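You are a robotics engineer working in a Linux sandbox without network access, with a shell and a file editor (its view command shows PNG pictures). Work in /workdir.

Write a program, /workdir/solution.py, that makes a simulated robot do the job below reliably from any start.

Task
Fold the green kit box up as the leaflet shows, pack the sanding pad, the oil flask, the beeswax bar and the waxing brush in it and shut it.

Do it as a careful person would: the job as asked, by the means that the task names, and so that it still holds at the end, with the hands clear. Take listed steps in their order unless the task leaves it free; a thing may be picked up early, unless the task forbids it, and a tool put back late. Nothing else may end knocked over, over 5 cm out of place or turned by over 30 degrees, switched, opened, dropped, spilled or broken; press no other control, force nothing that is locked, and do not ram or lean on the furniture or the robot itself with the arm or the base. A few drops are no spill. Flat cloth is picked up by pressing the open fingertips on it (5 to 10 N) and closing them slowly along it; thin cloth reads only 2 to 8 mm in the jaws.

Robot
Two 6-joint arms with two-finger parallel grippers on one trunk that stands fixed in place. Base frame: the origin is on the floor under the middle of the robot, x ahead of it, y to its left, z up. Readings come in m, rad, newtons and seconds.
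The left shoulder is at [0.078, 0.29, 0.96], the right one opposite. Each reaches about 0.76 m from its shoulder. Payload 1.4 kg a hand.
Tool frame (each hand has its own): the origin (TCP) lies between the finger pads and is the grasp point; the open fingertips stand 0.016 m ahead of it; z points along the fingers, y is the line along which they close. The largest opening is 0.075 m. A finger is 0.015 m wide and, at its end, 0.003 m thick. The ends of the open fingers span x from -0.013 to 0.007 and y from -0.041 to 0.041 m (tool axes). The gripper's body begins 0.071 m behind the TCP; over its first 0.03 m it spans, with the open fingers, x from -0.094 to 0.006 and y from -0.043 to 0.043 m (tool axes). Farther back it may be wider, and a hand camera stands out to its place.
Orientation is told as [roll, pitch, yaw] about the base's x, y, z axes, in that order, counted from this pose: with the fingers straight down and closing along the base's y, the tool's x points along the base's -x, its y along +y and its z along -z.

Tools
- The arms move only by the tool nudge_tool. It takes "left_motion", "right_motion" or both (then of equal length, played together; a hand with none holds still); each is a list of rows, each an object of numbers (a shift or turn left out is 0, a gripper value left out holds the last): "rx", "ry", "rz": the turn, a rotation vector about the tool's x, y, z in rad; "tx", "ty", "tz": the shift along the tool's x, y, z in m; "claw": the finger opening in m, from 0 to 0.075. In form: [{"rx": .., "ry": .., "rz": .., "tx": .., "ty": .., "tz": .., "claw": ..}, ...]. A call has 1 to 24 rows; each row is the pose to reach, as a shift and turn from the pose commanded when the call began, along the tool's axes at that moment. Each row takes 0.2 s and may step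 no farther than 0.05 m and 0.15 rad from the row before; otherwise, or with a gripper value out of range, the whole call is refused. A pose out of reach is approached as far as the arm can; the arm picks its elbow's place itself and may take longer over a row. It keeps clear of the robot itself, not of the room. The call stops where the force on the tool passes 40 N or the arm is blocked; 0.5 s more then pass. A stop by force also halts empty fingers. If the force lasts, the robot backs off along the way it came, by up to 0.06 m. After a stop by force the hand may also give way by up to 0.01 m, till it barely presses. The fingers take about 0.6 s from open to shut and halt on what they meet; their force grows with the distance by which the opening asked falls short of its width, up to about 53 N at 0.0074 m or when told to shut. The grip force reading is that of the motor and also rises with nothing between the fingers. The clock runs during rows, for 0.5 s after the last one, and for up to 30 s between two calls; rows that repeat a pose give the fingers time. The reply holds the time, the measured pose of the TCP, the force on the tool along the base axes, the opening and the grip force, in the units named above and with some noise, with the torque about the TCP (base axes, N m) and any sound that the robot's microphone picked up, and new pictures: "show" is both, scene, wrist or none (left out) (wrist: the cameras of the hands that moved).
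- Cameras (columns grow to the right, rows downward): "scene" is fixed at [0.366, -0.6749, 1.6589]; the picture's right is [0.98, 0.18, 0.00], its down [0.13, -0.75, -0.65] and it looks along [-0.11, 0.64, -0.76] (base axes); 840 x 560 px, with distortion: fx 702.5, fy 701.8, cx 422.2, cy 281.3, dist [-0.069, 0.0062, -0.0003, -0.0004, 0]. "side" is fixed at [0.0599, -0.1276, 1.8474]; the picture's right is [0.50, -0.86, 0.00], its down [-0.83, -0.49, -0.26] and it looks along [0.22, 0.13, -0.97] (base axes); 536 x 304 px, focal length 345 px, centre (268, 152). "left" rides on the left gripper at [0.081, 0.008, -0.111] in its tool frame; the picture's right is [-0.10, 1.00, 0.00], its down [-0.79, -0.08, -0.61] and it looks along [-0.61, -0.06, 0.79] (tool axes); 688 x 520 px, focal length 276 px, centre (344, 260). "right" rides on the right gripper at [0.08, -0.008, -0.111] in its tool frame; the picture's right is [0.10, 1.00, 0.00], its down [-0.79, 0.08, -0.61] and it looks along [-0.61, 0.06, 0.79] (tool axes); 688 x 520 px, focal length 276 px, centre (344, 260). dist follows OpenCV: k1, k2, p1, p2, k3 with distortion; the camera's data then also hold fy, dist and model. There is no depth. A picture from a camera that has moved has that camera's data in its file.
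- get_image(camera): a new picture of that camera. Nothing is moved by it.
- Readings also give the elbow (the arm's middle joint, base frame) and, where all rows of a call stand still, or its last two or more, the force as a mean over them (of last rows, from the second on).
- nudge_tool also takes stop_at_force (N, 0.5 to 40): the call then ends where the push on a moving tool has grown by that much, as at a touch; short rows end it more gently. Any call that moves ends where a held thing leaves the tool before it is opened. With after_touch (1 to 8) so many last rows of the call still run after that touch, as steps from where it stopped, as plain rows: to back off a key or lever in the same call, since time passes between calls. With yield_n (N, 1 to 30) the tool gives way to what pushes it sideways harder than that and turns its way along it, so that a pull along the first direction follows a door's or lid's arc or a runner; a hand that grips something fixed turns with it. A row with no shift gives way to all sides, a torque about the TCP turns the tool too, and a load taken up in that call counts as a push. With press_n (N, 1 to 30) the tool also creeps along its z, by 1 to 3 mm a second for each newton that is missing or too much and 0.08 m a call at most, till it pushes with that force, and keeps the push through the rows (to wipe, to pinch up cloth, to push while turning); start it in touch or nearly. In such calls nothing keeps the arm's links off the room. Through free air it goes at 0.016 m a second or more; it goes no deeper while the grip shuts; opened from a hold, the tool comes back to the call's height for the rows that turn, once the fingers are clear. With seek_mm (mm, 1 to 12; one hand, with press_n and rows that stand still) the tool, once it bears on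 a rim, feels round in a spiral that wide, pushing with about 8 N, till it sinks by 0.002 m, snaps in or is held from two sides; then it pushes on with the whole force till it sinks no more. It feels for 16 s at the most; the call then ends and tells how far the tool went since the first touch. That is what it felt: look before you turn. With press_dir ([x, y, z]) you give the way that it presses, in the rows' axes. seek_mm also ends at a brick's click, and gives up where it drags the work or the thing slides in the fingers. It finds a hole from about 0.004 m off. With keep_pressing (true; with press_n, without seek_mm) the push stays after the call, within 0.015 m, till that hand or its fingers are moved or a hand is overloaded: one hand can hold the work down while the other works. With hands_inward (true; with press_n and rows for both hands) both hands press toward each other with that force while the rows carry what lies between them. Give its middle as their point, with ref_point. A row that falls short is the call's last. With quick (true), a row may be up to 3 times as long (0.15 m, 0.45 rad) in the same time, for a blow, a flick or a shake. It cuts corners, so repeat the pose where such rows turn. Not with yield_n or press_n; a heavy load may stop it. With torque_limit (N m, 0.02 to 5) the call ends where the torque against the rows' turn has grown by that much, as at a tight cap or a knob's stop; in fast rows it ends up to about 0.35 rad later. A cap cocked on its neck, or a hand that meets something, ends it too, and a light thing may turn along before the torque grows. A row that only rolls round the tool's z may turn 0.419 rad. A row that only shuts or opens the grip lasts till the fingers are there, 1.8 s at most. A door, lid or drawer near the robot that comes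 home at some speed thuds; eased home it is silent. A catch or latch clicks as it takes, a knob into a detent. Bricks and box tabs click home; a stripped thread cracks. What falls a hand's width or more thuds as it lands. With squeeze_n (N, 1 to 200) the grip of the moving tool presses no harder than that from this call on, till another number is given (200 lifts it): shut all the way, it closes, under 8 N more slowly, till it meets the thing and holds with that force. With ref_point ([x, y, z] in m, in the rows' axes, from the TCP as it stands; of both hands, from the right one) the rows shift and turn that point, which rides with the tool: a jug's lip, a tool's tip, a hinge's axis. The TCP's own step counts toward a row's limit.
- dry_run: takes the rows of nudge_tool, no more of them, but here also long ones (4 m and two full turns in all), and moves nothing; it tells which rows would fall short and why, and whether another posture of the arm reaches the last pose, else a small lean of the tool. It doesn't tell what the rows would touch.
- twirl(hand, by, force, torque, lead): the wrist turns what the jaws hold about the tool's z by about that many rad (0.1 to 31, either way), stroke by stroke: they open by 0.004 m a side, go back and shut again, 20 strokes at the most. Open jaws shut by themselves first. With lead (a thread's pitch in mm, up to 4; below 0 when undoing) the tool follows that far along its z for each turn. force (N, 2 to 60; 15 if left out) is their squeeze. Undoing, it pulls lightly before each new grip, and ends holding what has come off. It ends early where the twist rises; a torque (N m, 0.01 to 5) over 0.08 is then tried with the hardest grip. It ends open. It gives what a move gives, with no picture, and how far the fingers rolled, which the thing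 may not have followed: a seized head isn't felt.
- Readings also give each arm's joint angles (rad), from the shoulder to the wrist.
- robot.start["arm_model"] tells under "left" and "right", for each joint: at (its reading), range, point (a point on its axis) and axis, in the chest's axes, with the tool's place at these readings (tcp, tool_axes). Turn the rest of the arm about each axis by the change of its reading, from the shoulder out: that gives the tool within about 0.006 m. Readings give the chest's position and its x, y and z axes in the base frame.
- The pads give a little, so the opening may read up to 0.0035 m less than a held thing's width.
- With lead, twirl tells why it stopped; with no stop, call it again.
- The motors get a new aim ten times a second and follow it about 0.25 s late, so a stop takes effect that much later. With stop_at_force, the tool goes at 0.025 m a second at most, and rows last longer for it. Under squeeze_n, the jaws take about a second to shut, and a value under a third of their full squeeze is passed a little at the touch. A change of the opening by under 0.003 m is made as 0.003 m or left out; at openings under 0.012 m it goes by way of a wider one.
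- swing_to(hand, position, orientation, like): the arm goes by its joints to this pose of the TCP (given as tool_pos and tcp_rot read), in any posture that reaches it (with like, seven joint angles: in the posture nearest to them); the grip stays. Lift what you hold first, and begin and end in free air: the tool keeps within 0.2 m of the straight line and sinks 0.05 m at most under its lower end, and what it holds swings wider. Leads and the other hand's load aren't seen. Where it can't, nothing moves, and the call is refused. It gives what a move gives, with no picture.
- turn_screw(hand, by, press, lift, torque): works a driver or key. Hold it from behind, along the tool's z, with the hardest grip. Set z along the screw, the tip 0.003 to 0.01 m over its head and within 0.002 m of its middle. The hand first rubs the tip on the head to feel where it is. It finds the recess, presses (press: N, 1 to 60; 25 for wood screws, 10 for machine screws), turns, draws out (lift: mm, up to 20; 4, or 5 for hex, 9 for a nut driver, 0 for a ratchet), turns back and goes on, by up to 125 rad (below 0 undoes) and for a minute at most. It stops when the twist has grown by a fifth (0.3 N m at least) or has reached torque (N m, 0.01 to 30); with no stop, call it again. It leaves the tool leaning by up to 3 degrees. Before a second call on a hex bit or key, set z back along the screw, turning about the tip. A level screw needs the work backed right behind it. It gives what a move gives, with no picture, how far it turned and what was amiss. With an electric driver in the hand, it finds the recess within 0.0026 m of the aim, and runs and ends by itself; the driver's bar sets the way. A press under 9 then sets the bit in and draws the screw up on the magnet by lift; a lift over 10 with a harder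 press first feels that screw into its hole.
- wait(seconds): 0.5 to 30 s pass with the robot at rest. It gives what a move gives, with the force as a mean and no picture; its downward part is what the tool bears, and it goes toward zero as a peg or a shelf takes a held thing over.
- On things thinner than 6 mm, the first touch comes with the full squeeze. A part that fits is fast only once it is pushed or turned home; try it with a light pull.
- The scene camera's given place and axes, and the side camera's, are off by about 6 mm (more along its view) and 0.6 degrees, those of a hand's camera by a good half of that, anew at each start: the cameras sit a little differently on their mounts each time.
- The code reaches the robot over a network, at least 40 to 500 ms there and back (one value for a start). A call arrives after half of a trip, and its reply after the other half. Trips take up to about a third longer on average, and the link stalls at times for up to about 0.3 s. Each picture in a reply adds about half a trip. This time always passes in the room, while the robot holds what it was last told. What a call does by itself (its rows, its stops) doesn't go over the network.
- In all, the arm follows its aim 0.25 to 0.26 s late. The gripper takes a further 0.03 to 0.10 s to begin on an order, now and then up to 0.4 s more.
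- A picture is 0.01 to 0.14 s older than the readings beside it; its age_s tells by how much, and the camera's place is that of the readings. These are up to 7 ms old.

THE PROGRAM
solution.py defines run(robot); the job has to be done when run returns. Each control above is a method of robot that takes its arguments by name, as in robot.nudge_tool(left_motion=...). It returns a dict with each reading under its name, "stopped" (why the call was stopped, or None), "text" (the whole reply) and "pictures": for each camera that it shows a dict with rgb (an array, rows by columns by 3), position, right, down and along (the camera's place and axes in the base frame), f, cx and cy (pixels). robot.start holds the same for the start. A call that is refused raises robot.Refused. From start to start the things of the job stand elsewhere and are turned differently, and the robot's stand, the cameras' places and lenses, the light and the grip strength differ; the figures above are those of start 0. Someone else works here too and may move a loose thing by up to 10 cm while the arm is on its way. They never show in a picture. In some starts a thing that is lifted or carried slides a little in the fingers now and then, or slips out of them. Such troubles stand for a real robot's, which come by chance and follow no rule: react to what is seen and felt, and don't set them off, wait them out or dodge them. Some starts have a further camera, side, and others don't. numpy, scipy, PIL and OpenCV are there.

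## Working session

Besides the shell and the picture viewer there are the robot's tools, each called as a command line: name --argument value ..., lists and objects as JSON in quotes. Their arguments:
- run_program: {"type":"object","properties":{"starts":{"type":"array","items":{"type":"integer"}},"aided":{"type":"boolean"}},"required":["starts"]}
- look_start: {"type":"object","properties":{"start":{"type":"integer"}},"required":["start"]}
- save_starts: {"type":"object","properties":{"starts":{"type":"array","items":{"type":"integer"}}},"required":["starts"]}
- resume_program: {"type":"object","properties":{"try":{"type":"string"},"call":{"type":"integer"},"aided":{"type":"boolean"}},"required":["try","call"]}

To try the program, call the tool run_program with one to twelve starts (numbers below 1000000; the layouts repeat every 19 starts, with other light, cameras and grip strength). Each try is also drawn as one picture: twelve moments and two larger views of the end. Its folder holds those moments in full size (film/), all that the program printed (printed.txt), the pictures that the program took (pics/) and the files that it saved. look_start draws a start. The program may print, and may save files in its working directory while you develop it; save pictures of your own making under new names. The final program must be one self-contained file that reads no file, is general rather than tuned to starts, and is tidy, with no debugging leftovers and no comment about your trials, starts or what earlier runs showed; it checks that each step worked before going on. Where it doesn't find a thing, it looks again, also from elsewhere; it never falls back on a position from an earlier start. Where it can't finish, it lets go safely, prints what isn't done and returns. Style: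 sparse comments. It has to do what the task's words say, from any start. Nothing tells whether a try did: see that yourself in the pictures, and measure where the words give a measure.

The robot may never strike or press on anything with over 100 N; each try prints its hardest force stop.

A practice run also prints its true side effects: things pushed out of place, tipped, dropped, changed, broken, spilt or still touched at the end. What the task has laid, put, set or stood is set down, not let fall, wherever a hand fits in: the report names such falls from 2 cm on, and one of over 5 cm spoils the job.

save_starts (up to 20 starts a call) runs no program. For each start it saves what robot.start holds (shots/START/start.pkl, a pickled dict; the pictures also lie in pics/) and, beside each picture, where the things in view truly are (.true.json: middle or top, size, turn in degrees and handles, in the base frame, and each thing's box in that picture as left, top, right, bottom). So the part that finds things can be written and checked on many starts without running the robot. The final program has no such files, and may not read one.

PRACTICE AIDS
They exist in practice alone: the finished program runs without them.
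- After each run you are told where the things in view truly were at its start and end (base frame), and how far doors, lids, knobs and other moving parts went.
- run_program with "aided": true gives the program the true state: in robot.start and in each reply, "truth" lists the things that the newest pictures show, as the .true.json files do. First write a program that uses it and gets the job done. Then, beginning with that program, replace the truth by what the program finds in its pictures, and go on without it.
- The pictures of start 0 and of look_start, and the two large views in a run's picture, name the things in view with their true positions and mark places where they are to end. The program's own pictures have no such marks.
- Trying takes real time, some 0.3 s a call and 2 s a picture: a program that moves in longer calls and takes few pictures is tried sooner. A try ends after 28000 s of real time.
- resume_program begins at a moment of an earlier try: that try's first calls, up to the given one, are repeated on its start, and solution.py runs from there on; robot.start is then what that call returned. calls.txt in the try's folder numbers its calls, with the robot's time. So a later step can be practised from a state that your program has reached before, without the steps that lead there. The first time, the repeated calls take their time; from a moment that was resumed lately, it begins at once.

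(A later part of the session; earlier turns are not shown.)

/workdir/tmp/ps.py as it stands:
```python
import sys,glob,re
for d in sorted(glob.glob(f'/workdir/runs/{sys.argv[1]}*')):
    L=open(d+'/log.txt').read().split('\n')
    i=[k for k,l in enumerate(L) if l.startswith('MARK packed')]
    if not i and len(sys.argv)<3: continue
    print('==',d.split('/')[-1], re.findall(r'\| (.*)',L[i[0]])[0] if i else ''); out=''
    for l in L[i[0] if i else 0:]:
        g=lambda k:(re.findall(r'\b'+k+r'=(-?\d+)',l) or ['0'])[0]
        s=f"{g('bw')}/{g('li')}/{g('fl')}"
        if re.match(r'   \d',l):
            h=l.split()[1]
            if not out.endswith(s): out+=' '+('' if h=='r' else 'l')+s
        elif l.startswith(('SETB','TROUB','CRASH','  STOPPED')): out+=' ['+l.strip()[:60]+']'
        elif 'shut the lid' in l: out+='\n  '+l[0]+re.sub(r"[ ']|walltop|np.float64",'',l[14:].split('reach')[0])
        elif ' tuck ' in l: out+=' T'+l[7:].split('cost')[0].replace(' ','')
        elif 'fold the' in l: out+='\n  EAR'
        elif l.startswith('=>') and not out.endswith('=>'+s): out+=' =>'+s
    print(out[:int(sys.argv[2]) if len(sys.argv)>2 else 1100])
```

```bash
cd /workdir && cat src/fold.py
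```

```text
# ---------------------------------------------------------------- folding
CREASE = 1.2  # N m that a metre of crease resists with


def ears_of(name):
    return [ear for ear in NAMES if PANELS[ear].parent == name and ear.endswith('ear')]


def resistance(name, angle, rest):
    """The moment of a crease that is bent on from where it rests. A side's ears come down on the flat walls and must bend too."""
    return CREASE * PANELS[name].width * (np.clip((angle - rest) / (12 + 0.9 * rest), 0, 1) + name.endswith('side') * np.interp(angle, (130, 145), (0, 1)))


def hand_axes(F, tilt, lean, roll):
    """Pointing at a panel that lies flat in F, tilted over its crease and leaning along it; at roll 0 the jaws close across it."""
    return F[:3, :3] @ turn(EY, -tilt) @ turn(EX, -lean) @ turn(EZ, roll) @ tool(-EZ, x=EY)


def finger_points(claw, side):
    sides = (1, -1) if side == 0 else (side,)
    return np.vstack([(EDGES + [0, claw / 2, 0]) * [1, s, 1] for s in sides])


def against(box, name, R, along, overlap, side=0, back=0.0, flank=True):
    """The pose in which a finger of the shut hand (side 0: both) touches a panel's outer face, its tip that far from the free edge,
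    and the place on the panel where it touches. With flank, a panel that has not come upright yet is met by the finger's flank on its edge.
    """
    F, panel = box.frames[name], PANELS[name]
    out, normal = F[:3, 0], F[:3, 2]
    edge = apply(F, (panel.length, along, -CARD / 2))
    if flank and normal[2] > 0:
        tip, away = edge - EZ * min(overlap, edge[2] - TABLE - 0.001), np.cross(F[:3, 1], EZ)
    else:
        tip, away = edge - overlap * out, -normal
    T = at_point(R, tip, (0.002, 0, TIP_Z))
    p = (apply(T, finger_points(0, side)) - edge) @ F[:3, :3]
    depth = p[:, 2] / -(away @ normal)
    reach = p[:, 0] + depth * (away @ out)
    on = (reach < 0.001) & (p[:, 1] + along > panel.low[1]) & (p[:, 1] + along < panel.high[1])
    first = np.argmax(np.where(on, depth, -1 - reach))
    return shifted(T, away * (back + depth[first])), (panel.length + reach[first], along + p[first, 1])


def pushing(box, name, T, load):
    """A step that pushes a panel on; while that lies low, also toward its crease so that its edge stays on the finger."""
    F = box.frames[name]
    return Step(T, 0.0, -F[:3, 0] * np.interp(F[2, 2], (0.3, 0.8), (0.5, 6.0)) * (load > 0), box=box, normal=F[:3, 2], load=load)


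def hold_steps(box, option, force=16.0):
    name, spot, heading, lean, roll = option
    R = turn(EZ, heading) @ turn(EY, lean) @ turn(EZ, roll) @ DOWN
    own = (0.007 if R[2, 0] < 0 else -0.003, 0, TIP_Z)
    return [Step(at_point(R, apply(box.frames[name], (*spot, 0)) + EZ * CARD / 2, own), 0.0, -force * EZ, own)]


def hold_options(hand, box, holds):
    options = []
    for rank, (name, spot) in enumerate(holds):
        way = BASES[hand] - apply(box.frames[name], (*spot, 0))
        home = deg(np.arctan2(way[1], way[0]))
        options += [(0.4 * rank + (swing / 60) ** 2 + ((lean - 38) / 16) ** 2 + (roll % 180 != 0) * 0.3, (name, spot, round(home + swing), lean, roll))
                    for swing, lean, roll in product(range(-80, 81, 20), (15, 28, 38, 46), range(0, 360, 45))]
    return options


def approach(rig, hand, pose_of, claw):
    """Travels to a pose close to the work, looks from there, and makes up for what that shows."""
    rig.travel(hand, pose_of(), claw)
    rig.sight.loosen(0.002)
    if not rig.look(hand) and not rig.look('scene', 'side'):
        raise Setback('the box is not where it was')
    rig.follow(hand, [Step(pose_of())], limit=3)


def take_hold(rig, hand, hold):
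    def step(tipped=False):
        rig.sight.tipped = tipped
        return hold_steps(rig.box, hold)[0]

    approach(rig, hand, lambda: shifted(step().T, 0.012 * EZ), 0.0)
    above, last = step().T, step(hold[0] == 'lid')
    down = [Step(T) for T in line(shifted(above, 0.006 * EZ), last.T, 0.007)]
    rig.ease(hand, down + [Step(last.T, 0.0, last.push * part, last.point) for part in (0.2, 0.5, 0.8, 1, 1)])
    rig.holder, rig.holding, rig.held = hand, last, hold[:2]


def let_go(rig):
    hand, step, tipped = rig.holder, rig.holding, rig.sight.tipped
    rig.holder, rig.sight.tipped = None, False
    if hand:
        rig.send({hand: [Step(step.T, 0.0, step.push * part, step.point) for part in (0.6, 0.3, 0)]})
        rig.withdraw(hand, 0.03 + 0.025 * tipped)


def swept_card(boxes):
    """Points on the edges of the panels that move from box to box, as spheres that may be passed more closely than an arm."""
    pts = [np.zeros((0, 3))]
    for a, b in zip(boxes, boxes[1:]):
        change = {name: b.angles[name] - angle for name, angle in a.angles.items()}
        moving = [any(abs(change[link]) > 3 for link in lineage(name)) for name in NAMES]
        for t in np.linspace(0, 1, int(sum(map(abs, change.values())) / 8) + 2):
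            frames = list(a.folded({name: a.angles[name] + t * by for name, by in change.items()}).frames.values())
            pts += [apply(frames[i], EDGE_AT[EDGE_PANEL == i][::2]) for i in np.flatnonzero(moving)]
    pts = np.vstack(pts)
    return np.c_[pts, np.full(len(pts), -0.005)]


def assign(rig, what, options, steps_of, holds):
    """Chooses which hand does a job and how, and has the other one hold the box down. Each new try varies the choice."""
    rig.sight.tipped = holds[0][0] == 'lid'
    box, plans = rig.box, []
    options = [(dislike + rig.tries * rig.dice.random(), option) for dislike, option in options]
    if rig.holder and rig.held in holds:
        hand = other(rig.holder)
        option, cost = rig.choose(hand, options, steps_of, rig.spheres(rig.holder))
        if option is not None and gaps_between(rig.spheres(rig.holder)[0], swept_card([step.box for step in steps_of(option)])).min() > 0.012:
            plans.append((cost - 3, hand, option, None))
    for hand in HANDS:
        option, cost = rig.choose(hand, options, steps_of, None, min([HOPELESS] + [plan[0] for plan in plans]))
        if option is None:
            continue
        helper, card = other(hand), swept_card([step.box for step in steps_of(option)])
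        real, told = rig.swept(hand, steps_of(option))
        hold, _ = rig.choose(helper, hold_options(helper, box, holds), lambda o: hold_steps(box, o), (np.vstack([real, card]), told), 400)
        if hold is None:
            continue
        steps = hold_steps(box, hold)
        option, cost = rig.choose(hand, options, steps_of, rig.swept(helper, steps))
        if option is not None:
            plans.append((cost + rig.cost(helper, steps, (card, told[-1:])) + 0.4 * holds.index(hold[:2]), hand, option, hold))
    if not plans:
        raise Trouble(f'no way to {what}')
    cost, hand, option, hold = min(plans, key=lambda plan: plan[0])
    if hold:
        rig.sight.tipped = bool(rig.holder) and rig.held[0] == 'lid'
        let_go(rig)
        if gaps_between(rig.spheres(hand)[0], rig.swept(other(hand), hold_steps(box, hold))[0]).min() < 0.08:
            rig.travel(hand, home_pose(hand))
        take_hold(rig, other(hand), hold)
    rig.worker = hand
    rig.planned(hand, what, (option, hold), cost, lambda _: steps_of(option))
    return hand, option


def peel(rig, names, places, holds):
    """Lifts a low panel's edge: one fingertip rests on the card inside the crease, the other pinches the edge up."""
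    length = sum(PANELS[name].length for name in names)
    rest = sum(rig.box.angles[name] for name in names)

    def grip(option, angle, inside=min(0.016, 0.069 - length), pin=None):
        along, lean, roll, _ = option
        H = rig.box.crease(names[0])
        span = np.array([inside + length * np.cos(rad(angle)) + 0.005 * (angle == 0), length * np.sin(rad(angle))])
        R = hand_axes(H, deg(np.arctan2(span[1], span[0])) - 3, lean, roll)
        width = min(OPEN, np.linalg.norm(span))
        own = np.array([0.007 if R[2, 0] < -0.02 else -0.003, np.sign(-R[:, 1] @ H[:3, 0]) * width / 2, TIP_Z])
        pin = apply(H, (-inside, along, CARD / 2)) if pin is None else pin
        point = own * [1, np.interp(angle, (0, 6), (0.3, 1)), 1] + R[2] * span[1]
        push = -EZ * np.interp(angle, (25, 45), (14, 11.5)) - H[:3, 0] * np.interp(angle, (0, 50), (6, 4.8))
        return Step(at_point(R, pin, own), width, push, point, rig.box.folded({name: (rest + angle) / len(names) for name in names})), own

    options = [(i * 0.2 + (lean / 15) ** 2 + ((50 - top) / 12) ** 2, (along, lean, roll, top))
               for (i, along), lean, roll, top in product(enumerate(places), (0, 8, -8, 15, -15, 22, -22, 29, -29, 38, -38), (0, 180), (50, 43, 36, 29))]
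    hand, option = assign(rig, 'lift the ' + names[-1], options, lambda o: [grip(o, angle)[0] for angle in (0, o[-1])], holds)
    arm, top = rig.arms[hand], option[-1]
    approach(rig, hand, lambda: shifted(grip(option, 0)[0].T, (0.012 + length * np.sin(rad(rest))) * EZ), grip(option, 0)[0].claw)
    start, own = grip(option, 0)
    rig.follow(hand, [Step(shifted(start.T, z * EZ)) for z in (0.005, 0.003)], limit=3)
    rig.send({hand: [Step(start.T, None, -down * EZ, start.point) for down in (2, 5.5, 10, 14)] + [start]}, rest=1)
    rig.trace(hand, start)
    rig.send({hand: [Step(start.T, 0.0, start.push, start.point)]}, squeeze_n=(8, 11)[rig.tries % 2])
    rig.trace(hand, start)
    pin = apply(arm.pose, own * [1, arm.width / start.claw, 1])
    pin[2] = TABLE + CARD
    inside = max(0.0, arm.width - length + 0.002)
    for angles in np.array_split(np.linspace(0, top, top // 3)[1:], 2):
        steps = [grip(option, angle, inside, pin)[0] for angle in angles]
        through = rig.send({hand: [Step(step.T, None, step.push, step.point) for step in steps]}, may_stop=True)
        rig.trace(hand, steps[-1])
        if not through or arm.width < length - 0.012:
            break
    last = steps[-1]
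    rig.send({hand: [Step(last.T, OPEN, -8 * EZ, own)] * 2}, squeeze_n=200)
    rig.ease(hand, [Step(last.T, None, -4 * EZ, own), Step(last.T), Step(shifted(last.T, 0.015 * EZ))])
    rig.sight.expect({names[-1]: kept_angle(rest + angles[-1] - 4)}, 6)


def overhang(R, F):
    """How far the shut fingers' flank that faces the crease hangs over."""
    p = finger_points(0, 0) @ R.T
    low, high = p[p[:, 2] < p[:, 2].min() + 0.005], p[p[:, 2] < p[:, 2].min() + 0.025]
    return deg(np.arctan2((low @ F[:3, 0]).min() - (high @ F[:3, 0]).min(), 0.02))


def fold_over(rig, name, top, places, holds):
    """Pushes a raised panel over with the shut fingers, then lets it spring back to what it keeps."""
    panel = PANELS[name]
    rig.sight.tipped = holds[0][0] == 'lid'
    H, rest = rig.box.crease(name), rig.box.angles[name]
    deep = 0.3 * panel.length
    first = min(deep, panel.length * np.sin(rad(rest)) - 0.001)

    def push(option, angle, back=0.0):
        along, tilt, lean, roll = option
        now = rig.box.folded({name: angle})
        overlap = np.interp(angle, (55, 90), (first, deep))
        T, (out, _) = against(now, name, hand_axes(H, tilt, lean, roll), along, overlap, back=back)
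        return pushing(now, name, T, (back <= 0) * resistance(name, angle + 1, rest) / max(out, panel.length - overlap))

    def press(angle, share=1.0):
        step = push(option, angle)
        return Step(step.T, 0.0, share * step.load * step.normal, box=step.box)

    hang = {pose: overhang(hand_axes(H, *pose), H) for pose in product((-25, -15, -5, 5, 15, 25), (0, 15, -15, 30, -30, 42, -42), range(0, 360, 45))}
    options = [(i * 0.2 + (max(0, h + 5) / 12) ** 2 + (pose[0] / 30) ** 2 + (pose[1] / 30) ** 2 + (pose[2] % 90 != 0) * 0.3, (along, *pose))
               for i, along in enumerate(places) for pose, h in hang.items() if h < 45]
    hand, option = assign(rig, 'fold the ' + name, options, lambda o: [push(o, rest, 0.011), push(o, 80), push(o, top)], holds)
    approach(rig, hand, lambda: shifted(push(option, rest, 0.011).T, 0.008 * EZ), 0.0)
    rig.follow(hand, [Step(push(option, rest, back).T) for back in (0.01, 0.008, 0.003)], limit=3)
    angles, free = np.linspace(rest, top, int((top - rest) / 9) + 2), rig.arms[hand].bias
    rig.follow(hand, [push(option, angle) for angle in angles[angles < 85]], patience=3)
    rig.arms[hand].bias = free
    rig.follow(hand, [press(angle, 0.85) for angle in np.r_[angles[angles >= 85], top]], 8, patience=2)
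    kept = kept_angle(min(top, 150) if ears_of(name) else top)
    rig.ease(hand, [press(angle, max(0, 0.6 - i / 10)) for i, angle in enumerate(np.linspace(top, kept - 10, 12))] + [push(option, kept - 10, 0.006)], rows=8)
    rig.sight.expect({name: kept, **dict.fromkeys(ears_of(name), -10)}, 6)
    rig.withdraw(hand)


def fold_ear(rig, name, holds, top=163, loose=0.0048):
    """Takes the ear loosely between the jaws and turns it in, far past square and back."""
    rest, upward, side = rig.box.angles[name], np.sign(rig.box.crease(name)[2, 1]), PANELS[name].parent

    def held(option, angle, claw=loose, lift=0.0, pull=0.0, upright=0.0):
        out, toward, lean, aslant, more, ahead, flip = option
        now, askew = rig.box.folded({name: angle, side: rig.box.angles[side] + upright}), max(0, ahead - angle + rest)
        F = now.frames[name]
        axes, point = (F @ bend(askew))[:3, :3], apply(F, (out, 0.002 * upward, 0))
        way = lean * unit((point - BASES[toward]) * [1, 1, 0]) @ axes
        across = np.clip(way[2], -aslant, aslant)
        axes = axes @ turn(EZ, upward * (way[0] + more)) @ turn(EX, -upward * across)
        T = at_point(tool(-upward * axes[:, 1], y=flip * axes[:, 2]), point, (0.002, 0, TIP_Z + lift))
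        return Step(T, claw + 0.025 * np.sin(rad(askew + abs(across))), pull * resistance(name, angle, rest) / out * F[:3, 2], box=now)

    leans = [(HANDS[0], 0, 0)] + list(product(HANDS, (14, 24, 33), (0, 10)))
    options = [((lean / 20) ** 2 + (aslant / 5) ** 2 + (more / 16) ** 2 + (ahead / 16) ** 2 + (0.047 - out) * 100, (out, toward, lean, aslant, more, ahead, flip))
               for out, (toward, lean, aslant), more, ahead, flip in product((0.047, 0.04), leans, (0, 12, -12), (0, 15, 30), (1, -1))]
    hand, option = assign(rig, 'fold the ' + name, options, lambda o: [held(o, rest, 0.026, 0.025)] + [held(o, a) for a in (rest, 45, 85, 125, top) if rest <= a <= top], holds)
    approach(rig, hand, lambda: held(option, rest, 0.026, 0.03).T, 0.026)
    rest = rig.box.angles[name]
    rig.follow(hand, [held(option, rest, 0.026, lift) for lift in (0.012, 0)], limit=2)
    rig.send({hand: [held(option, rest)]}, rest=1, squeeze_n=200)
    for angles in np.array_split(np.linspace(rest, top, int((top - rest) / 7) + 5)[1:], 4):
        rig.send({hand: [held(option, angle, pull=0.8) for angle in angles]})
        rig.trace(hand, held(option, angles[-1]))
        rig.arms[hand].make_up(0.6, 2)
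    kept = max(84, kept_angle(top - 6))
    rig.ease(hand, [held(option, angle) for angle in np.linspace(top, kept, int(top - kept) // 8 + 2)])
    lacking = np.clip(93 - rig.box.angles[side], 0, 11)
    if lacking > 6:
        rig.send({hand: [held(option, kept, 0.0, upright=lacking * part) for part in (0, 0, 0.4, 0.8, 1, 1, 0.6, 0.3)]}, squeeze_n=20)
        rig.trace(hand, held(option, kept))
    rig.send({hand: [held(option, kept, 0.024, lift, upright=0.3 * lacking) for lift in (0, 0, 0, 0.012, 0.03, 0.05)]}, squeeze_n=200)
    rig.sight.expect({name: kept}, 6)
    rig.sight.doubt([side], 3)


SIDES = ('left side', 'right side')
FRONT = ('front wall', 'wall top', 'inner wall')
LOCKED = {'front wall': 90, 'wall top': 85, 'inner wall': 95, 'left side': 89, 'right side': 89, 'left front ear': 90, 'right front ear': 90}
HEEL = np.array([-0.085, 0, -0.071])


def astride(rig, option, height, claw, down=0.0):
    """The jaws round the end of the double wall, the hand leaning so far that its heel lies on the wall's top."""
    lean, roll = option
    H, box = rig.box.crease('front wall'), rig.box.folded(LOCKED)
    ahead = hand_axes(H, 0, 0, roll)[:, 0]
    T = at_point(tool(-EZ, x=ahead) @ turn(EY, lean), apply(H, (-0.004, 0, height)) + 0.066 * ahead)
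    return Step(T, claw, -down * EZ - 2 * H[:3, 0], HEEL, box.folded(dict.fromkeys(FRONT, 0)))


def roll_front(rig, holds):
    """Bends the inner wall into a hook, pushes the front wall up by it, and rolls it over the ears."""
    box, rig.clicks = rig.box, 0
    H = box.crease('front wall')
    wall, hook = box.angles['front wall'], box.angles['wall top'] + box.angles['inner wall']
    rest = wall + hook
    first = min(0.012, apply(box.frames['inner wall'], (0.052, 0, -CARD / 2))[2] - TABLE - 0.001)
    # the front wall's angle, the wall top's and the inner wall's, and the share of their strength that wall and hook resist with
    path = np.array([(wall, box.angles['wall top'], box.angles['inner wall'], 0, 0)] + [row for row in (
        (10, 16, 24, 0.9, 0.9), (8, 27, 41, 0.7, 1), (25, 26.5, 39.5, 1, 0.95), (86, 26.5, 39.5, 1, 0.85),
        (87, 30, 70, 0.9, 1.2), (88, 45, 95, 0.9, 1.3), (90, 90, 90, 0.9, 1)) if sum(row[:3]) > rest + 10 and row[0] > wall - 5])

    def state(total):
        row = [np.interp(total, path[:, :3].sum(1), column) for column in path.T]
        return rig.box.folded(dict(zip(FRONT, row))), np.array(row[3:])

    def push(option, total, back=0.0):
        along, tilt, lean, roll, steep, _ = option
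        now, shares = state(total)
        R = hand_axes(H, np.interp(total, (40, 70, 90, 145, 185, 225, 270), (tilt, 0, 0, -steep, -steep, -8, 8)), lean, roll)
        side = np.sign(-R[:, 1] @ H[:3, 0])
        T, (out, _) = against(now, 'inner wall', R, along, np.interp(total, (40, 75), (first, 0.012)), side, back, flank=total < 90)
        claw = np.interp(total, (105, 140), (0, 0.058))
        if total > 145:
            claw = min(0.058, trailing_gap(now, T, side) + np.interp(total, (175, 200), (0.005, 0)))
        touch = apply(now.frames['inner wall'], (out, along, 0))
        levers = np.array([np.cross(-H[:3, 1], touch - apply(now.frames[name], (x, along, 0))) for name, x in (('front wall', 0), ('wall top', 0.0035))])
        force = np.linalg.lstsq(np.vstack([levers, 0.004 * np.eye(3)]), np.r_[shares * CREASE * 0.18, 0, 0, 0], rcond=None)[0]
        force = force * np.interp(total, (200, 250), (1, 0)) - np.interp(total, (200, 235, 270), (0, 5, 3)) * EZ
        force -= now.frames['front wall'][:3, 0] * max(0, np.interp(total, (60, 90), (6.5, 0)) + force @ now.frames['front wall'][:3, 0]) * (total < 90)
        return Step(T @ frame(p=(0, -side * claw / 2, 0)), claw, force * (back <= 0), (0, side * claw / 2, TIP_Z), now)

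    def trailing_gap(now, T, side):
        F = now.frames['front wall']
        p = (apply(T, finger_points(0, -side)) - F[:3, 3]) @ F[:3, :3]
        way = -side * T[:3, 1] @ F[:3, :3]
        gap = (p[:, 2] + CARD / 2) / -way[2]
        reach = p[:, 0] + gap * way[0]
        return max(0.0, gap[reach < max(0.0545, reach.min() + 0.001)].max())

    def steps_of(option):
        rolling = [push(option, rest, 0.015)] + [push(option, total) for total in (80, 144, 180, 220, 266) if total > rest]
        return rolling + [astride(rig, (option[-1], option[3]), 0.01, 0.012, 20)]

    options = [(((0.055 - along) / 0.02) ** 2 + ((tilt + 15) / 12) ** 2 + (lean / 18) ** 2 + ((28 - steep) / 8) ** 2 + (22 - heel) / 2,
                (along * np.cos(rad(roll)), tilt, lean, roll, steep, heel))
               for along, tilt, lean, roll, steep, heel in product((0.055, 0.04, 0.025), (-15, -5, 5, 15), (0, 12, -12, 24, -24), (0, 180), (28, 20), (22, 19))]
    hand, option = assign(rig, 'fold the front wall', options, steps_of, holds)
    approach(rig, hand, lambda: shifted(push(option, rest, 0.015).T, 0.008 * EZ), push(option, rest).claw)
    rig.follow(hand, [Step(push(option, rest, back).T) for back in (0.014, 0.012, 0.006)], limit=3)
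    totals = np.linspace(270, rest, int((270 - rest) / 9) + 2)[::-1]
    rig.follow(hand, [push(option, total) for total in totals], limit=6, patience=2)
    rig.send({hand: [Step(push(option, 270).T, 0.0)]}, rest=4, squeeze_n=40)
    rig.trace(hand, push(option, 270))
    rig.mark('rolled')
    if not 0.005 < rig.arms[hand].width < 0.02:
        raise Setback('the front wall has not come between the jaws')
    seat_tabs(rig, hand, (option[-1], option[3]))


def seat_tabs(rig, hand, option):
    """Presses the wall's top down with the heel of the hand while the jaws pinch the tabs into their slots."""
    arm = rig.arms[hand]

    def pressing(claw, down, rise=0.0):
        return astride(rig, option, apply(inv(rig.box.crease('front wall')), tip_of(arm.pose))[2] + rise, claw, down)

    rig.ease(hand, [Step(arm.pose, 0.022)], rows=3, squeeze_n=200)
    rig.send({hand: [Step(T) for T in line(arm.goal, astride(rig, option, 0.02, 0).T, 0.01, 0.06)]}, rest=1)
    rig.follow(hand, [astride(rig, option, 0.018, 0.016), astride(rig, option, 0.016, 0.012)], limit=4)
    for downs in ((6, 13, 19, 24), (18, 27), (18, 30)):
        for down in downs:
            rig.send({hand: [pressing(0.012, down)]}, rest=1)
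            rig.trace(hand, pressing(0.012, down))
        rig.send({hand: [pressing(0.0, down)]}, rest=2)
        rig.trace(hand, pressing(0.0, 24))
        rig.send({hand: [pressing(0.016, down)]}, rest=2)
        rig.trace(hand, pressing(0.016, 24))
        if rig.clicks > 1:
            break
    rig.ease(hand, [pressing(0.03, down) for down in (24, 16, 8, 0)] + [pressing(0.03, 0, 0.01)])
    rig.sight.expect(LOCKED, 1 if rig.clicks > 1 else 4)
    rig.withdraw(hand, 0.05)


def raise_back(rig, holds):
    """Takes the flap between the jaws, stands the back wall up by it, and lays the lid back again."""
    rest = rig.box.angles['flap']

    def held(option, angle, claw=0.006, pull=0.0):
        along, steep, first, last, end, flip = option
        now = rig.box.folded({'back wall': angle, 'lid': np.interp(angle, (0, 20), (0, 4)), 'flap': np.interp(angle, (0, 10, 30, 90), (steep, steep - 8, 25, end))})
        F = now.frames['flap']
        R = tool(F[:3, :3] @ turn(EZ, np.interp(angle, (20, 85), (first, last))) @ -EX, y=flip * F[:3, 2])
        return Step(at_point(R, apply(F, (0.024, along, 0)), (0.002, 0, TIP_Z)), claw, pull * now.frames['lid'][:3, 0], box=now)

    def under(option, back, lift=0.0):
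        R, H = held(option, 0).T[:3, :3], rig.box.crease('flap')
        edge = PANELS['flap'].length * np.cos(rad(rest))
        return Step(at_point(R, apply(H, (edge - 0.014 + back, option[0], 0.003 + lift)), (0.002, -np.sign(R[2, 1]) * 0.015, TIP_Z)), 0.03, box=rig.box)

    options = [((first / 30) ** 2 + ((last - first) / 50) ** 2 + (along / 0.06) ** 2 + ((15 - end) / 30) ** 2 + (steep - 36) / 10, (along, steep, first, last, end, flip))
               for along, steep, first, last, end, flip in product((0, 0.03, -0.03, 0.05, -0.05), (36, 48, 60), (0, 15, -15, 30, -30), range(-60, 61, 20), (15, 0, -15), (1, -1))]
    hand, option = assign(rig, 'raise the back wall', options, lambda o: [under(o, 0.022), under(o, 0)] + [held(o, angle, pull=3) for angle in (10, 45, 70, 90)], holds)
    approach(rig, hand, lambda: under(option, 0.022, 0.02).T, 0.03)
    rig.follow(hand, [under(option, *place) for place in ((0.022, 0.007), (0.02, 0), (0.01, 0), (0, 0), (0, 0))], limit=3)
    rig.send({hand: [Step(under(option, 0, 0.008).T, 0.014), held(option, 3)]}, rest=1, squeeze_n=200)
    rig.trace(hand, held(option, 3))
    rig.sight.expect({'back wall': 40}, 10)
    for start, end, claw, pull in ((3, 20, 0.006, 0), (20, 60, 0.0, 3), (60, 90, 0.0, 3), (90, 20, 0.006, 0), (20, 0, 0.006, 0)):
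        rig.send({hand: [held(option, angle, claw, pull) for angle in np.linspace(start, end, abs(end - start) // 5 + 2)[1:]]}, squeeze_n=200 if claw else 15)
        rig.trace(hand, held(option, end))
    rig.ease(hand, [held(option, angle) for angle in np.linspace(0, 20, 6)])
    rig.send({hand: [Step(held(option, 20).T @ frame(p=-back * EZ), 0.03) for back in (0, 0, 0.015, 0.03, 0.045)]})
    rig.sight.expect({'back wall': 18, 'lid': 0, 'flap': max(rest, kept_angle(option[1]))}, 4)


def lay_back(rig, holds):
    """Presses a lid that has stayed up down to the table, since from there it could tip the tray."""
    rest = rig.box.angles['back wall']

    def pressing(option, angle, down=0.0, lift=0.0):
        now = rig.box.folded({'back wall': angle})
        step = hold_steps(now, option, down)[0]
        return Step(shifted(step.T, lift * EZ), 0.0, step.push, step.point, now)

    options = [pair for hand in HANDS for pair in hold_options(hand, rig.box, [('lid', (0.03, 0))])]
    hand, option = assign(rig, 'lay the lid back', options, lambda o: [pressing(o, rest, 0, 0.012), pressing(o, 0, 6)], holds)
    approach(rig, hand, lambda: pressing(option, rest, 0, 0.015).T, 0.0)
    rig.send({hand: [pressing(option, angle, 3) for angle in np.linspace(rest, 0, 8)] + [pressing(option, 0, 8)]}, rest=1)
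    rig.trace(hand, pressing(option, 0, 8))
    rig.ease(hand, [pressing(option, angle) for angle in np.linspace(0, 20, 5)])
    rig.sight.expect({'back wall': 18, 'lid': 0}, 4)
    rig.withdraw(hand)
```

```bash
cd /workdir && cat src/arm.py src/dev.py
```

```text
# ---------------------------------------------------------------- true arm pose from the readings
FRICTION = np.array([4.5, 12.0, 10.0, 7.5, 7.5, 7.0]) / 1000
STIFFNESS = np.array([75.0, 75.0, 80.0, 14.0, 12.0, 10.0])
BACKLASH = np.array([3.4, 0.7, 0.3, 0.3, 0.8, 0.7]) / 1000
# joint offsets, sag per N m, base turn and shift, camera turn and shift
PRIOR_MEAN = np.r_[np.zeros(6), 0.001, 0.001, 0.01, 0.01, np.zeros(12)]
PRIOR_SD = np.r_[[0.015] * 3, [0.045] * 3, 0.001, 0.0015, 0.005, 0.008, [0.006] * 3, [0.003] * 3, [0.005] * 3, [0.003] * 3]
TIP_Z = 0.016


def gravity_torques(hand, q):
    T, pts, axes = chain(hand, q)
    mass = np.array([1.47, 0.98, 0.47, 0.4, 0.9])
    at = np.array([(pts[1] + pts[2]) / 2, (pts[2] + pts[3]) / 2, pts[3], pts[4], apply(T, [-0.044, 0, -0.11])])
    out = []
    for j in range(1, 5):
        lever = mass[j - 1:] @ (at[j - 1:] - pts[j])
        out.append(9.81 * (lever[0] * axes[j][1] - lever[1] * axes[j][0]))
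    return np.array(out)


class Arm:
    def __init__(self, hand, start):
        self.hand = hand
        self.x = PRIOR_MEAN.copy()
        self.mount = inv(read_pose(start, hand)) @ cam_pose(start['pictures'][hand])
        self.resync(start)
        self.read(start)

    def resync(self, reply):
        self.cmd = read_pose(reply, self.hand)
        self.aim = self.spring = ik(self.hand, self.cmd)[0]
        self.way, self.bias, self.fade, self.strain = np.zeros((4, 6))

    def read(self, reply):
        self.q = ik(self.hand, read_pose(reply, self.hand))[0]
        self.lag = np.tanh((ik(self.hand, self.cmd)[0] - self.q) / 0.004)
        self.width = reply[self.hand + '_width']
        self.grip = reply[self.hand + '_grip_force']
        self.force = np.array(reply.get(self.hand + '_mean force', reply[self.hand + '_wrist_force']))

    def true_pose(self, q, lag, x=None, load=None):
        x = self.x if x is None else x
        load = gravity_torques(self.hand, q) if load is None else load
        return frame(expm(x[10:13]), x[13:16]) @ fk(self.hand, q + x[:6] + np.r_[0, x[6:10] * load, 0] - BACKLASH * lag)

    def camera_mount(self, x=None):
        x = self.x if x is None else x
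        return self.mount @ frame(expm(x[16:19]), x[19:22])

    @property
    def pose(self):
        return self.true_pose(self.q, self.lag)

    @property
    def goal(self):
        return self.true_pose(self.aim, np.zeros(6))

    def joints_for(self, T):
        x = self.x
        q, short = ik(self.hand, inv(frame(expm(x[10:13]), x[13:16])) @ T)
        return q - x[:6] - np.r_[0, x[6:10] * gravity_torques(self.hand, q), 0], short

    def reaches(self, T):
        q, short = self.joints_for(T)
        return short < 0.02 and (q > Q_LOW - 0.15).all() and (q < Q_HIGH + 0.15).all()

    def command(self, step):
        """The pose to command so that the soft joints come to the step's pose, or push from there with its force."""
        q = self.joints_for(step.T)[0]
        self.bias = np.where(np.abs(self.bias) > np.abs(self.fade), self.bias - self.fade, 0)
        offsets = self.bias + self.yielding(q, step.push, step.point)
        offsets = offsets / max(1.0, self.overload(q, offsets))
        spring, self.strain = q + offsets, offsets * STIFFNESS
        self.way = np.clip(self.way + (spring - self.spring) / 0.004, -1, 1)
        self.aim, self.spring = q, spring
        return fk(self.hand, np.clip(spring + (FRICTION + BACKLASH) * self.way, Q_LOW, Q_HIGH))

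    def overload(self, q, offsets):
        """Above 1, the arm would lag its aim so far that it counts as blocked."""
        lag = jacobian(self.hand, q) @ offsets
        return max(np.abs(offsets).max() / 0.166, np.linalg.norm(lag[:3]) / 0.112, np.linalg.norm(lag[3:]) / 0.31)

    def yielding(self, q, force, point):
        return self.levers(q, point) @ force / STIFFNESS

    def levers(self, q, point=(0, 0, TIP_Z)):
        T, pts, axes = chain(self.hand, q)
        return np.cross(axes, apply(T, point) - pts)

    def load(self, offsets):
        """The force at the fingertips that goes with these deflections of the joints."""
        return np.linalg.lstsq(self.levers(self.q) / (FRICTION * STIFFNESS)[:, None], offsets / FRICTION, rcond=None)[0]

    def make_up(self, gain, limit):
        """Aims farther by what the joints fall short; False once that takes the limit's force."""
        self.bias = self.bias + gain * (self.aim - self.q + BACKLASH * self.lag)
        share = np.linalg.norm(self.load(self.bias)) / limit
        self.bias /= max(1.0, share)
        return share < 1

    def rows(self, targets):
        out = []
        for T, claw in targets:
            D = inv(self.cmd) @ T
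            out.append(dict(zip(('tx', 'ty', 'tz', 'rx', 'ry', 'rz'), map(float, np.r_[D[:3, 3], logm(D[:3, :3])]))))
            if claw is not None:
                out[-1]['claw'] = float(np.clip(claw, 0, OPEN))
        self.cmd = targets[-1][0]
        return out


def between(A, B, t):
    return frame(A[:3, :3] @ expm(logm(A[:3, :3].T @ B[:3, :3]) * t), A[:3, 3] + (B[:3, 3] - A[:3, 3]) * t)


def line(A, B, step=0.03, turn=0.12):
    n = int(max(np.linalg.norm(B[:3, 3] - A[:3, 3]) / step, np.linalg.norm(logm(A[:3, :3].T @ B[:3, :3])) / turn)) + 1
    return [between(A, B, (i + 1) / n) for i in range(n)]


def tool(z, x=None, y=None):
    """Tool axes with z along z and with x or y as near as can be to the given way."""
    z = unit(z)
    x = np.cross(y, z) if x is None else np.asarray(x, float)
    x = unit(x - z * (x @ z))
    return np.c_[x, np.cross(z, x), z]


def at_point(R, point, own=(0, 0, TIP_Z)):
    """The tool pose with axes R that puts the hand's own point at the given point."""
    return frame(R, np.asarray(point, float) - R @ np.asarray(own, float))

import pickle, base64, zlib, time
np.set_printoptions(precision=1, suppress=True, linewidth=170)
LOG = None
def say(*a): print(*a, file=LOG, flush=True) if LOG else print(*a)
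def short(n): return ''.join(w[0] for w in n.split()) if ' ' in n else n[:2]
EDGE = {(372, 185): .165}
class Spy:
    def __init__(self, robot, g): self.robot, self.g, self.start, self.Refused = robot, g, robot.start, robot.Refused; self.cmd = {h: g.arms[h].cmd for h in HANDS}
    def get_image(self, **k): r = self.robot.get_image(**k); self.g.seen(r); return r
    def wait(self, **k): r = self.robot.wait(**k); self.g.seen(r); return r
    def swing_to(self, **k):
        r = self.robot.swing_to(**k); self.g.seen(r); h = k['hand']; say('  SWING', h, r['stopped'])
        self.cmd[h] = read_pose({h + '_tool_pos': k['position'], h + '_tcp_rot': k['orientation']}, h); return r
    def nudge_tool(self, **k):
        rows = {h: [(self.cmd[h] @ frame(expm([w['r' + c] for c in 'xyz']), [w['t' + c] for c in 'xyz']), w.get('claw')) for w in k[h + '_motion']] for h in HANDS if h + '_motion' in k}
        r = self.robot.nudge_tool(**k); self.g.seen(r)
        for h in rows: self.cmd[h] = read_pose(r, h) if r['stopped'] else rows[h][-1][0]
        self.g.record.append(dict(call=self.g.calls, rows=rows, opt={a: b for a, b in k.items() if 'motion' not in a}, reply={a: b for a, b in r.items() if a != 'pictures'}))
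        if r['stopped']:
            self.cmd = {h: read_pose(r, h) for h in HANDS}
            say('  STOPPED', r['stopped'])
            for h in rows: say('  STOP call', self.g.calls, h, 'rows', len(rows[h]), 'q', deg(ik(h, read_pose(r, h))[0]), 'last', deg(ik(h, rows[h][-1][0])[0]))
        return r
def dump(g):
    d = {k: v for k, v in g.__dict__.items() if k not in ('robot', 'reply', 'arms', 'sight', 'holding', 'log', 'record')}
    s = g.holding
    d.update(arm_dicts={h: dict(a.__dict__) for h, a in g.arms.items()}, sight_dict={k: v for k, v in g.sight.__dict__.items() if k not in ('arms', 'known', 'last', 'lenses')}, hold_state=s and (s.T, s.claw, s.push, s.point))
    return pickle.dumps(d)
def restore(g, data):
    g.__dict__.update(pickle.loads(data))
    g.arms = {h: Arm.__new__(Arm) for h in HANDS}; g.sight = Sight.__new__(Sight)
    g.sight.__dict__.update(g.__dict__.pop('sight_dict'), arms=g.arms, known=(None, None), lenses={h: Lens(h, dict(f=276, cx=344, cy=260, rgb=np.zeros((520, 688), bool))) for h in HANDS})
    for k, v in dict(items={}, wanted=None, carrying=None, worker='right', span=None).items(): g.__dict__.setdefault(k, v)
    for h, d in g.__dict__.pop('arm_dicts').items(): g.arms[h].__dict__.update(d, x=g.sight.x[Sight.PARTS[h]])
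    s = g.__dict__.pop('hold_state'); g.holding = s and Step(*s)
    return g
class DevRig(Rig):
    parts = 1; verbose = True; blind = False; help = False; tries = 0; dice = np.random.default_rng(0)
    def __init__(self, robot, state=None):
        self.calls = 0; self.true = dict.fromkeys(PANELS, 0.0); self.things = {}; self.log = []
        if state: restore(self, zlib.decompress(base64.b64decode(state))); self.clicks = 0; self.reply = robot.start
        else: Rig.__init__(self, robot)
        self.record = []; self.robot = Spy(robot, self)
        self.calls -= 1; self.seen(robot.start)
    def mark(self, name):
        open(f'ck_{name}_{self.calls}.txt', 'w').write(base64.b64encode(zlib.compress(dump(self))).decode())
        say('MARK', name, self.calls, 't', self.time, self.status())
        if name in ('packed', 'shut') and 'green kit box' in self.things: say('ITEMS', *[(k.split()[1], (apply(inv(self.true_pose()), t['centre']) * 1000).round()) for k, t in self.things.items() if k in ITEMS])
    def seen(self, r):
        self.calls += 1; self.time = r.get('time', getattr(self, 'time', 0))
        if 'click' in r['text'] or 'thud' in r['text']: say('  SOUND', [l for l in r['text'].split('\n') if 'click' in l or 'thud' in l])
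        for x in r.get('truth') or []:
            if 'now' in x: self.true[x['name'][14:].replace('lid wing', 'wing').replace('lid flap', 'flap')] = x['now']
            else: self.things[x['name']] = x
        t = {x['name'][14:]: x for x in r.get('truth') or []}
        if 'back wall' not in t and not self.sight.tipped and 'centre' in t.get('lid flap', {}):
            b = rad(np.arange(0, 92, 0.5)); l, f = rad(self.true['lid']), rad(self.true['flap']); B = self.true_pose(); c = apply(inv(B), t['lid flap']['centre'])
            z = 0.0015 + .053 * np.sin(b) + .1378 * np.sin(b + l) + .0222 * np.sin(b + l + f); y = -.0741 - .053 * np.cos(b) - .1378 * np.cos(b + l) - .0222 * np.cos(b + l + f)
            self.true['back wall'] = deg(b[np.argmin((z - c[2]) ** 2 + (y - c[1]) ** 2)])
    def true_pose(self):
        b = self.things['green kit box']
        return frame(turn(EZ, b['yaw'] + 180), (*b['centre'][:2], TABLE))
    def peek(self):
        self.sight.expect({k: v for k, v in self.true.items() if k != 'base'}, 1.0)
        if self.blind: B = self.true_pose(); self.sight.x[56:59] = B[0, 3], B[1, 3], np.arctan2(B[1, 0], B[0, 0])
    def status(self):
        if 'green kit box' not in self.things: return ''
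        b = self.things['green kit box']
        return ' '.join(f'{short(k)}={v:.0f}' for k, v in self.true.items() if abs(v) > 1.5) + f" | {b['centre'][0]:.3f} {b['centre'][1]:.3f} {b['yaw']:.0f}" + (f" tilt {b['tilt']}" if b['tilt'] else '')
    def belief(self):
        b = self.box
        return ' '.join(f'{short(k)}={v:.0f}' for k, v in b.angles.items() if abs(v) > 1.5) + f" | {b.pose[0, 3]:.3f} {b.pose[1, 3]:.3f} {deg(wrap(self.sight.x[58] + np.pi)):.0f}"
    def trace(self, h, s):
        if self.verbose:
            a = self.arms[h]; B = self.box.pose[:3, :3]
            want = ' '.join(f'{short(k)}:{v:.0f}' for k, v in s.box.angles.items() if abs(v - self.box.angles[k]) > 2) if s.box else ''
            say(f'   {self.calls} {h[0]} {want} err', (apply(a.pose, s.point) - apply(s.T, s.point)) @ B * 1000, 'load', a.load(a.spring - a.q) @ B, f'w {a.width * 1000:.0f}/{-1 if s.claw is None else s.claw * 1000:.0f} g {a.grip:.0f}', self.status())
    def held_state(self):
        if self.holder:
            a = self.arms[self.holder]; say('   holder', self.holder, 'tip err', (apply(a.pose, self.holding.point) - apply(self.holding.T, self.holding.point)) * 1000, 'load', a.load(a.spring - a.q), 'F', a.force)
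    def planned(self, hand, what, option, cost, steps_of):
        tight = {}; reach = 0; self.held_state()
        for s in steps_of(option):
            c, q = self.reach_cost(hand, s.T); reach = max(reach, c); self.room_cost(hand, s, q, self.spheres(other(hand)))
            for k, v in self.tight.items(): tight[k] = min(v, tight.get(k, 1))
        say(f'{hand[0]} {what}', str(option).replace('np.float64', ''), f'cost {cost:.1f} reach {reach:.1f}', {k: round(v * 1000) for k, v in tight.items() if v < 0})
    def pictures(self, *cams):
        out = Rig.pictures(self, *cams)
        for i, p in enumerate(out): self.log.append(dict(cam=p.camera, call=self.calls - len(out) + 1 + i, state=zlib.compress(dump(self))))
        return out
    def look(self, *cams):
        tips = {h: apply(inv(self.box.pose), tip_of(self.arms[h].pose)) for h in cams if h in HANDS}
        f = max(self.sight.fit(picture) for picture in self.pictures(*cams))
        say(f'  {self.calls} look', *cams, f'{f:.2f}', *[(apply(inv(self.box.pose), tip_of(self.arms[h].pose)) - t) * 1000 for h, t in tips.items()], self.errors())
        return f > 0.6
    def errors(self):
        if 'green kit box' not in self.things: return ''
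        B = self.true_pose(); b = self.box
        return ('' if self.sight.tipped else f'pose {(b.pose[:2, 3] - B[:2, 3]) * 1000} {deg(wrap(self.sight.x[58] - np.arctan2(B[1, 0], B[0, 0]))):.1f} ') + ' '.join(f'{short(k)}:{b.angles[k]:.0f}/{v:.0f}' for k, v in self.true.items() if abs(v - b.angles[k]) > 3.5)
    def checked(self, choices, margin, views):
        b = self.box
        bad = [n for c in choices for n in c[0] if abs(sum(self.true[k] - b.angles[k] for k in c[0])) > 8]
        say('=>', self.calls, self.status(), f'|| m {margin:.0f} v{views}', self.errors(), 'BADEST' if bad else '')
        if bad and self.help: self.sight.expect({n: self.true[n] for n in bad}, 3)
    def spotted(self, found, hand):
        out = []
        for k, F in found.items():
            t = self.things.get(k)
            if t and 'green kit box' in self.things:
                D = inv(frame(turn(EZ, t['yaw']), t['centre'])) @ self.true_pose() @ inv(self.box.pose) @ F
                out.append(f"{k.split()[1]} {(D[:2, 3] * 1000).round()} {(deg(np.arctan2(D[1, 0], D[0, 0])) + 90) % (360 if 'flask' in k else 180) - 90:.0f}" + (f" tilt {t['tilt']}" if t.get('tilt') else ''))
        say(f'  {self.calls} see', hand[0], *out)
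    def true_slip(self, name, F):
        t = self.things.get(name)
        return '' if not t or 'green kit box' not in self.things else apply(inv(F) @ self.box.pose @ inv(self.true_pose()), t['centre']) * 1000
    def travel(self, h, T, claw=None):
        Rig.travel(self, h, T, claw)
        if self.travel_cost > 12: say(f'  TRAVEL {h} cost {self.travel_cost:.0f}')
    def snap(self, *cams): self.pictures(*cams)
def run(robot):
    global LOG
    LOG = open('log.txt', 'w')
    g = DevRig(robot, STATE)
    try: play(g)
    except Trouble as e: say('TROUBLE', e); print('TROUBLE', e)
    except Exception:
        import traceback; say('CRASH', traceback.format_exc())
    finally:
        say('END', g.calls, g.time, g.status())
        pickle.dump(g.log, open('log.pkl', 'wb')); pickle.dump((g.record, {h: a.__dict__ for h, a in g.arms.items()}), open('record.pkl', 'wb'))
STATE = None
```

```bash
cd /workdir && ls runs | tail -14 && python3 tmp/ps.py 046 | cut -c1-420 | head -60; cat tmp/b3.py; wc sim.py
```

```text
045_start36
045_start37
046_start41
046_start42
046_start43
046_start44
046_start46
046_start47
046_start49
046_start50
046_start51
046_start52
046_start53
046_start56
== 046_start41 0.449 0.139 -180
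 =>15/0/55 [SETBACK the left hand did not go where it was told] =>15/0/55
  r((0,50,-30,180,45,0),(walltop,(0.0035,0.07),162,28,270))cost7.5 T(0,35,0,270) 15/0/55 31/34/55 66/25/55 81/26/55 90/30/55 90/42/55 90/55/55 90/65/55 l90/66/66 l90/67/82 l86/75/86 l86/76/86 l86/76/85 l87/74/85 90/87/19 90/88/8 =>38/49/34 [SETBACK the left hand did not go where it was told] =>38/49/34 [SETBACK the left hand did not go where it was told] =>38/49/34
  r((0,62,-30,180,45,0),(walltop,(0.0035,0),145,46,270))cost7.2 T(0,35,0,45) 38/49/34 58/50/34 59/50/34 64/50/34 68/52/34 73/54/34 78/55/34 85/55/34 85/71/34 87/89/27 88/91/7 88/91/-2 =>84/65/19
  r((0,40,-30,180,45,0),(walltop,(0.0035,0),125,46,270))cost7.5 T(0,35,-15,270) 80/57/20 84/67/20 85/70/20 l85/72/32 l85/72/37 l85/73/48 l85/73/64 l85/72/72 l85/72/88 l85/69/90 l85/71/78 l85/73/72 l86/76/65 89/90/9 89/90/3 =>84/64/24 [TROUBLE could not shut the lid]
== 046_start42 0.436 0.217 -178
 =>15/0/54
  EAR 15/0/54 =>15/0/54
  r((-0.025,50,-30,180,45,20),(walltop,(0.0035,0.04),136,46,270))cost9.1 T(0,35,0,0) 4/-3/52 7/-3/52 [SETBACK the right hand did not go where it was told] =>7/-3/51
  r((-0.025,50,-30,180,45,20),(walltop,(0.0035,0.04),137,46,270))cost9.5 T(0,35,0,90) 7/-2/52 43/19/52 68/22/52 83/23/52 90/28/52 90/43/52 90/56/52 90/66/52 l90/66/54 l90/66/58 l90/66/69 l90/67/81 l90/68/90 l86/73/93 l86/75/94 l86/77/93 90/76/98 =>86/76/93 l88/95/85 =>88/95/85
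== 046_start44 0.438 0.192 180
 =>11/0/53
  EAR 11/0/53 12/0/53 =>12/0/53
  r((0,50,-30,180,45,20),(walltop,(0.0035,0),134,46,270))cost9.4 T(0,35,0,0) 12/0/53 52/8/53 75/11/53 90/13/53 90/31/53 90/45/53 90/56/53 90/64/53 l90/65/55 l90/66/63 l90/67/84 l90/67/96 l86/73/102 l86/75/108 l86/76/109 l86/79/104 90/76/98 =>86/79/94 l88/95/85 =>88/95/85
== 046_start46 0.374 0.315 177
 =>7/0/56 [TROUBLE no way to shut the lid]
== 046_start47 0.383 0.132 -180
 =>18/0/42
  r((-0.025,50,-15,180,45,0),(walltop,(0.0035,-0.04),104,38,270))cost7.5 T(0,35,0,0) 18/0/42 53/4/42 76/7/42 90/10/42 90/28/42 90/41/42 90/56/42 90/66/42 l90/66/44 l90/68/54 l90/68/88 l89/72/88 l86/75/100 l86/75/105 l86/78/106 l86/80/103 89/92/88 89/93/87 =>89/93/87
== 046_start49 0.416 0.208 180
 =>13/0/54
  EAR 13/0/54 =>13/0/54
  EAR 13/0/54 =>13/0/54
  r((0,50,-30,180,45,20),(walltop,(0.0035,0.07),157,28,270))cost9.7 T(0,35,0,0) 14/0/54 53/4/54 76/8/54 90/10/54 90/28/54 90/42/54 90/55/54 90/65/54 l90/67/67 l90/67/82 l90/68/96 l86/72/100 l86/74/104 l86/76/103 l86/79/99 90/75/98 =>86/78/94 l88/95/85 =>88/95/85
== 046_start50 0.435 0.154 177
 =>11/4/56
  r((0,50,-30,180,45,0),(walltop,(0.0035,0.04),127,46,270))cost6.7 T(0,35,0,0) 11/4/56 20/45/56 22/77/56 39/75/56 [SETBACK the right hand did not go where it was told] =>16/34/55
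  r((-0.025,62,-15,180,45,20),(walltop,(0.0035,0.04),107,38,270))cost9.3 T(0,25,0,270) 16/34/55 25/38/55 27/46/55 40/48/55 48/48/55 59/49/55 70/51/55 81/51/55 85/72/56 87/87/44 [SETBACK the right hand did not go where it was told] =>51/52/44 [SETBACK the box is not where it was] =>51/52/44 l50/52/44
  r((-0.025,50,-30,180,45,10),(walltop,(0.0035,0.04),131,46,270))cost9.5 T(0,35,0,0) 51/52/44 60/54/44 57/62/44 58/62/44 59/61/44 66/58/44 67/57/44 85/72/45 87/87/44 l87/88/36 91/86/34 =>52/54/52
  r((0,50,-30,0,45,20),(walltop,(0.0035,0),138,46,270))cost11.9 T(0,35,15,0) [SETBACK the box is not where it was] =>52/54/52
  r((-0.025,50,-30,0,38,20),(walltop,(0.0035,0),138,46,270))cost12.0 T(0,35,0,315) [SETBACK the box is not where it was] =>52/54/52 [TROUBLE could not shut the lid]
== 046_start51 0.426 0.190 -179
 =>14/2/57
  EAR 14/2/57 =>14/2/57 l14/3/57
  r((0,50,-30,180,45,20),(walltop,(0.0035,0.04),132,46,270))cost8.3 T(0,35,0,0) 14/3/57 51/10/57 72/13/57 90/13/57 90/30/57 90/44/57 90/62/57 90/85/40 l90/85/39 l90/86/38 l90/86/34 l90/86/31 90/76/44 =>52/52/46
  r((-0.025,50,-30,0,45,20),(walltop,(0.0035,0.07),-215,38,270))cost14.5 T(0,35,0,90) 52/52/46 [SETBACK the right hand did not go where it was told] =>51/52/46 l52/52/46
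  r((-0.025,50,-30,0,45,20),(walltop,(0.0035,0.07),-215,38,270))cost14.8 T(0,35,15,90) 51/52/46 62/53/46 61/60/46 63/59/46 70/56/46 77/56/46 81/57/46 86/73/46 87/87/44 l87/88/41 l87/88/34 90/86/37 =>52/54/49 [TROUBLE no way to shut the lid]
== 046_start52 0.394 0.134 -178
 =>17/0/51
  r((-0.025,50,-15,180,45,0),(walltop,(0.0035,0),124,38,270))cost7.3 T(0,35,0,0) 18/0/51 54/5/51 76/8/51 90/12/51 90/32/51 90/47/51 90/57/51 90/67/51 l90/68/62 l90/68/82 l90/71/89 l86/75/95 l86/76/100 l86/78/101 l87/81/97 88/95/85 =>88/95/85
== 046_start56 0.378 0.147 -179
 =>16/0/51
  r((-0.025,50,-15,180,45,0),(walltop,(0.0035,0),124,38,270))cost7.1 T(0,35,0,0) 16/0/51 51/8/51 73/11/51 90/11/51 90/31/51 90/46/51 90/58/51 90/68/51 l90/68/54 l90/69/65 l90/70/83 l90/70/97 l88/72/105 l88/73/109 l89/76/108 l87/81/98 90/92/88 =>89/93/87
exec(open('/workdir/tmp/rl.py').read())
def _true(g,k):
    g.seen(g.robot.robot.reply()); T=g.robot.robot.pose(k); yaw=np.arctan2(T[1,0],T[0,0])
    return frame(expm(EZ*yaw),(T[0,3]+RNG.normal(0,.001),T[1,3]+RNG.normal(0,.001),T[2,3]-0.009))
def see_items(g,hand,names,*a):
    f={k:_true(g,k) for k in names}; g.items.update(f); return f
def find_items(g,names): see_items(g,'left',names)
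def look_past(g,name,hand,grip,backward):
    g.look(); F=g.arms[hand].pose@inv(grip_pose(name,grip)[0]); return (inv(F)@g.robot.robot.pose(name))[0,3]
def see_lid(g): g.clear(); g.look(); g.peek(); say('=>',g.status())
def packer(n,seed,shut=True):
    c=restore(DevRig.__new__(DevRig),open(f'/workdir/tmp/cov_{n}_folded.pkl','rb').read())
    r=sim.Sim(n,seed=seed); P=c.box.pose; a=np.arctan2(P[1,0],P[0,0])
    r.d.qpos[:7]=np.r_[P[:2,3],.7415,np.cos(a/2),0,0,np.sin(a/2)]
    for k in ITEMS: i=r.m.jnt_qposadr[r.m.body(k).jntadr[0]]; r.d.qpos[i:i+2]=c.items[k][:2,3]
    for k,v in {**LOCKED,'wall top':89,'inner wall':91,'left back ear':84,'right back ear':84,'left lid wing':88,'right lid wing':88,'lid flap':52,'back wall':20}.items():
        i=r.names.index(k); r.most[i]=rad(min(160,most(v))); r.m.qpos_spring[r.ih[i]]=r.d.qpos[r.ih[i]]=rad(v)
    r.latched=True
    for k in FRONT: r.m.jnt_range[r.m.joint(k).id]=rad([88.5,91.5])
    r.preset({})
    g=DevRig(r); g.verbose=False; g.peek(); g.leaflet=c.leaflet; g.span=c.span; find_items(g,ITEMS)
    for h in HANDS: g.travel(h,home_pose(h))
    r.touch={}; s0=st(g); say(s0); B0=g.true_pose(); pack(g); s1=st(g)
    t=sorted({f"{a.split('_')[0].replace('finger','f')}-{short(b) if ' ' in b else b}" for a,b in r.touch if not any(k in b for k in ITEMS)})
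    moved=np.linalg.norm(g.true_pose()[:2,3]-B0[:2,3])*1000
    out=f"moved {moved:.0f} {' '.join(re.findall(r'(?:bw|[lr]be|fl|[lr]w)=[-0-9]+',s1))} touch {t} "+str([(apply(inv(g.true_pose()),r.pose(k)[:3,3])*1000).round().astype(int).tolist() for k in ITEMS]).replace(' ','')
    if shut:
        g.verbose=True; shut_box(g); out+=' SHUT '+' '.join(re.findall(r'(?:bw|li|fl)=[-0-9]+',st(g)))+f' tries {g.tries}'
    return out
if __name__=='__main__':
    batch([('pk',packer,int(n),int(n),{}) for n in sys.argv[1:]])
  189  2067 15709 sim.py
```

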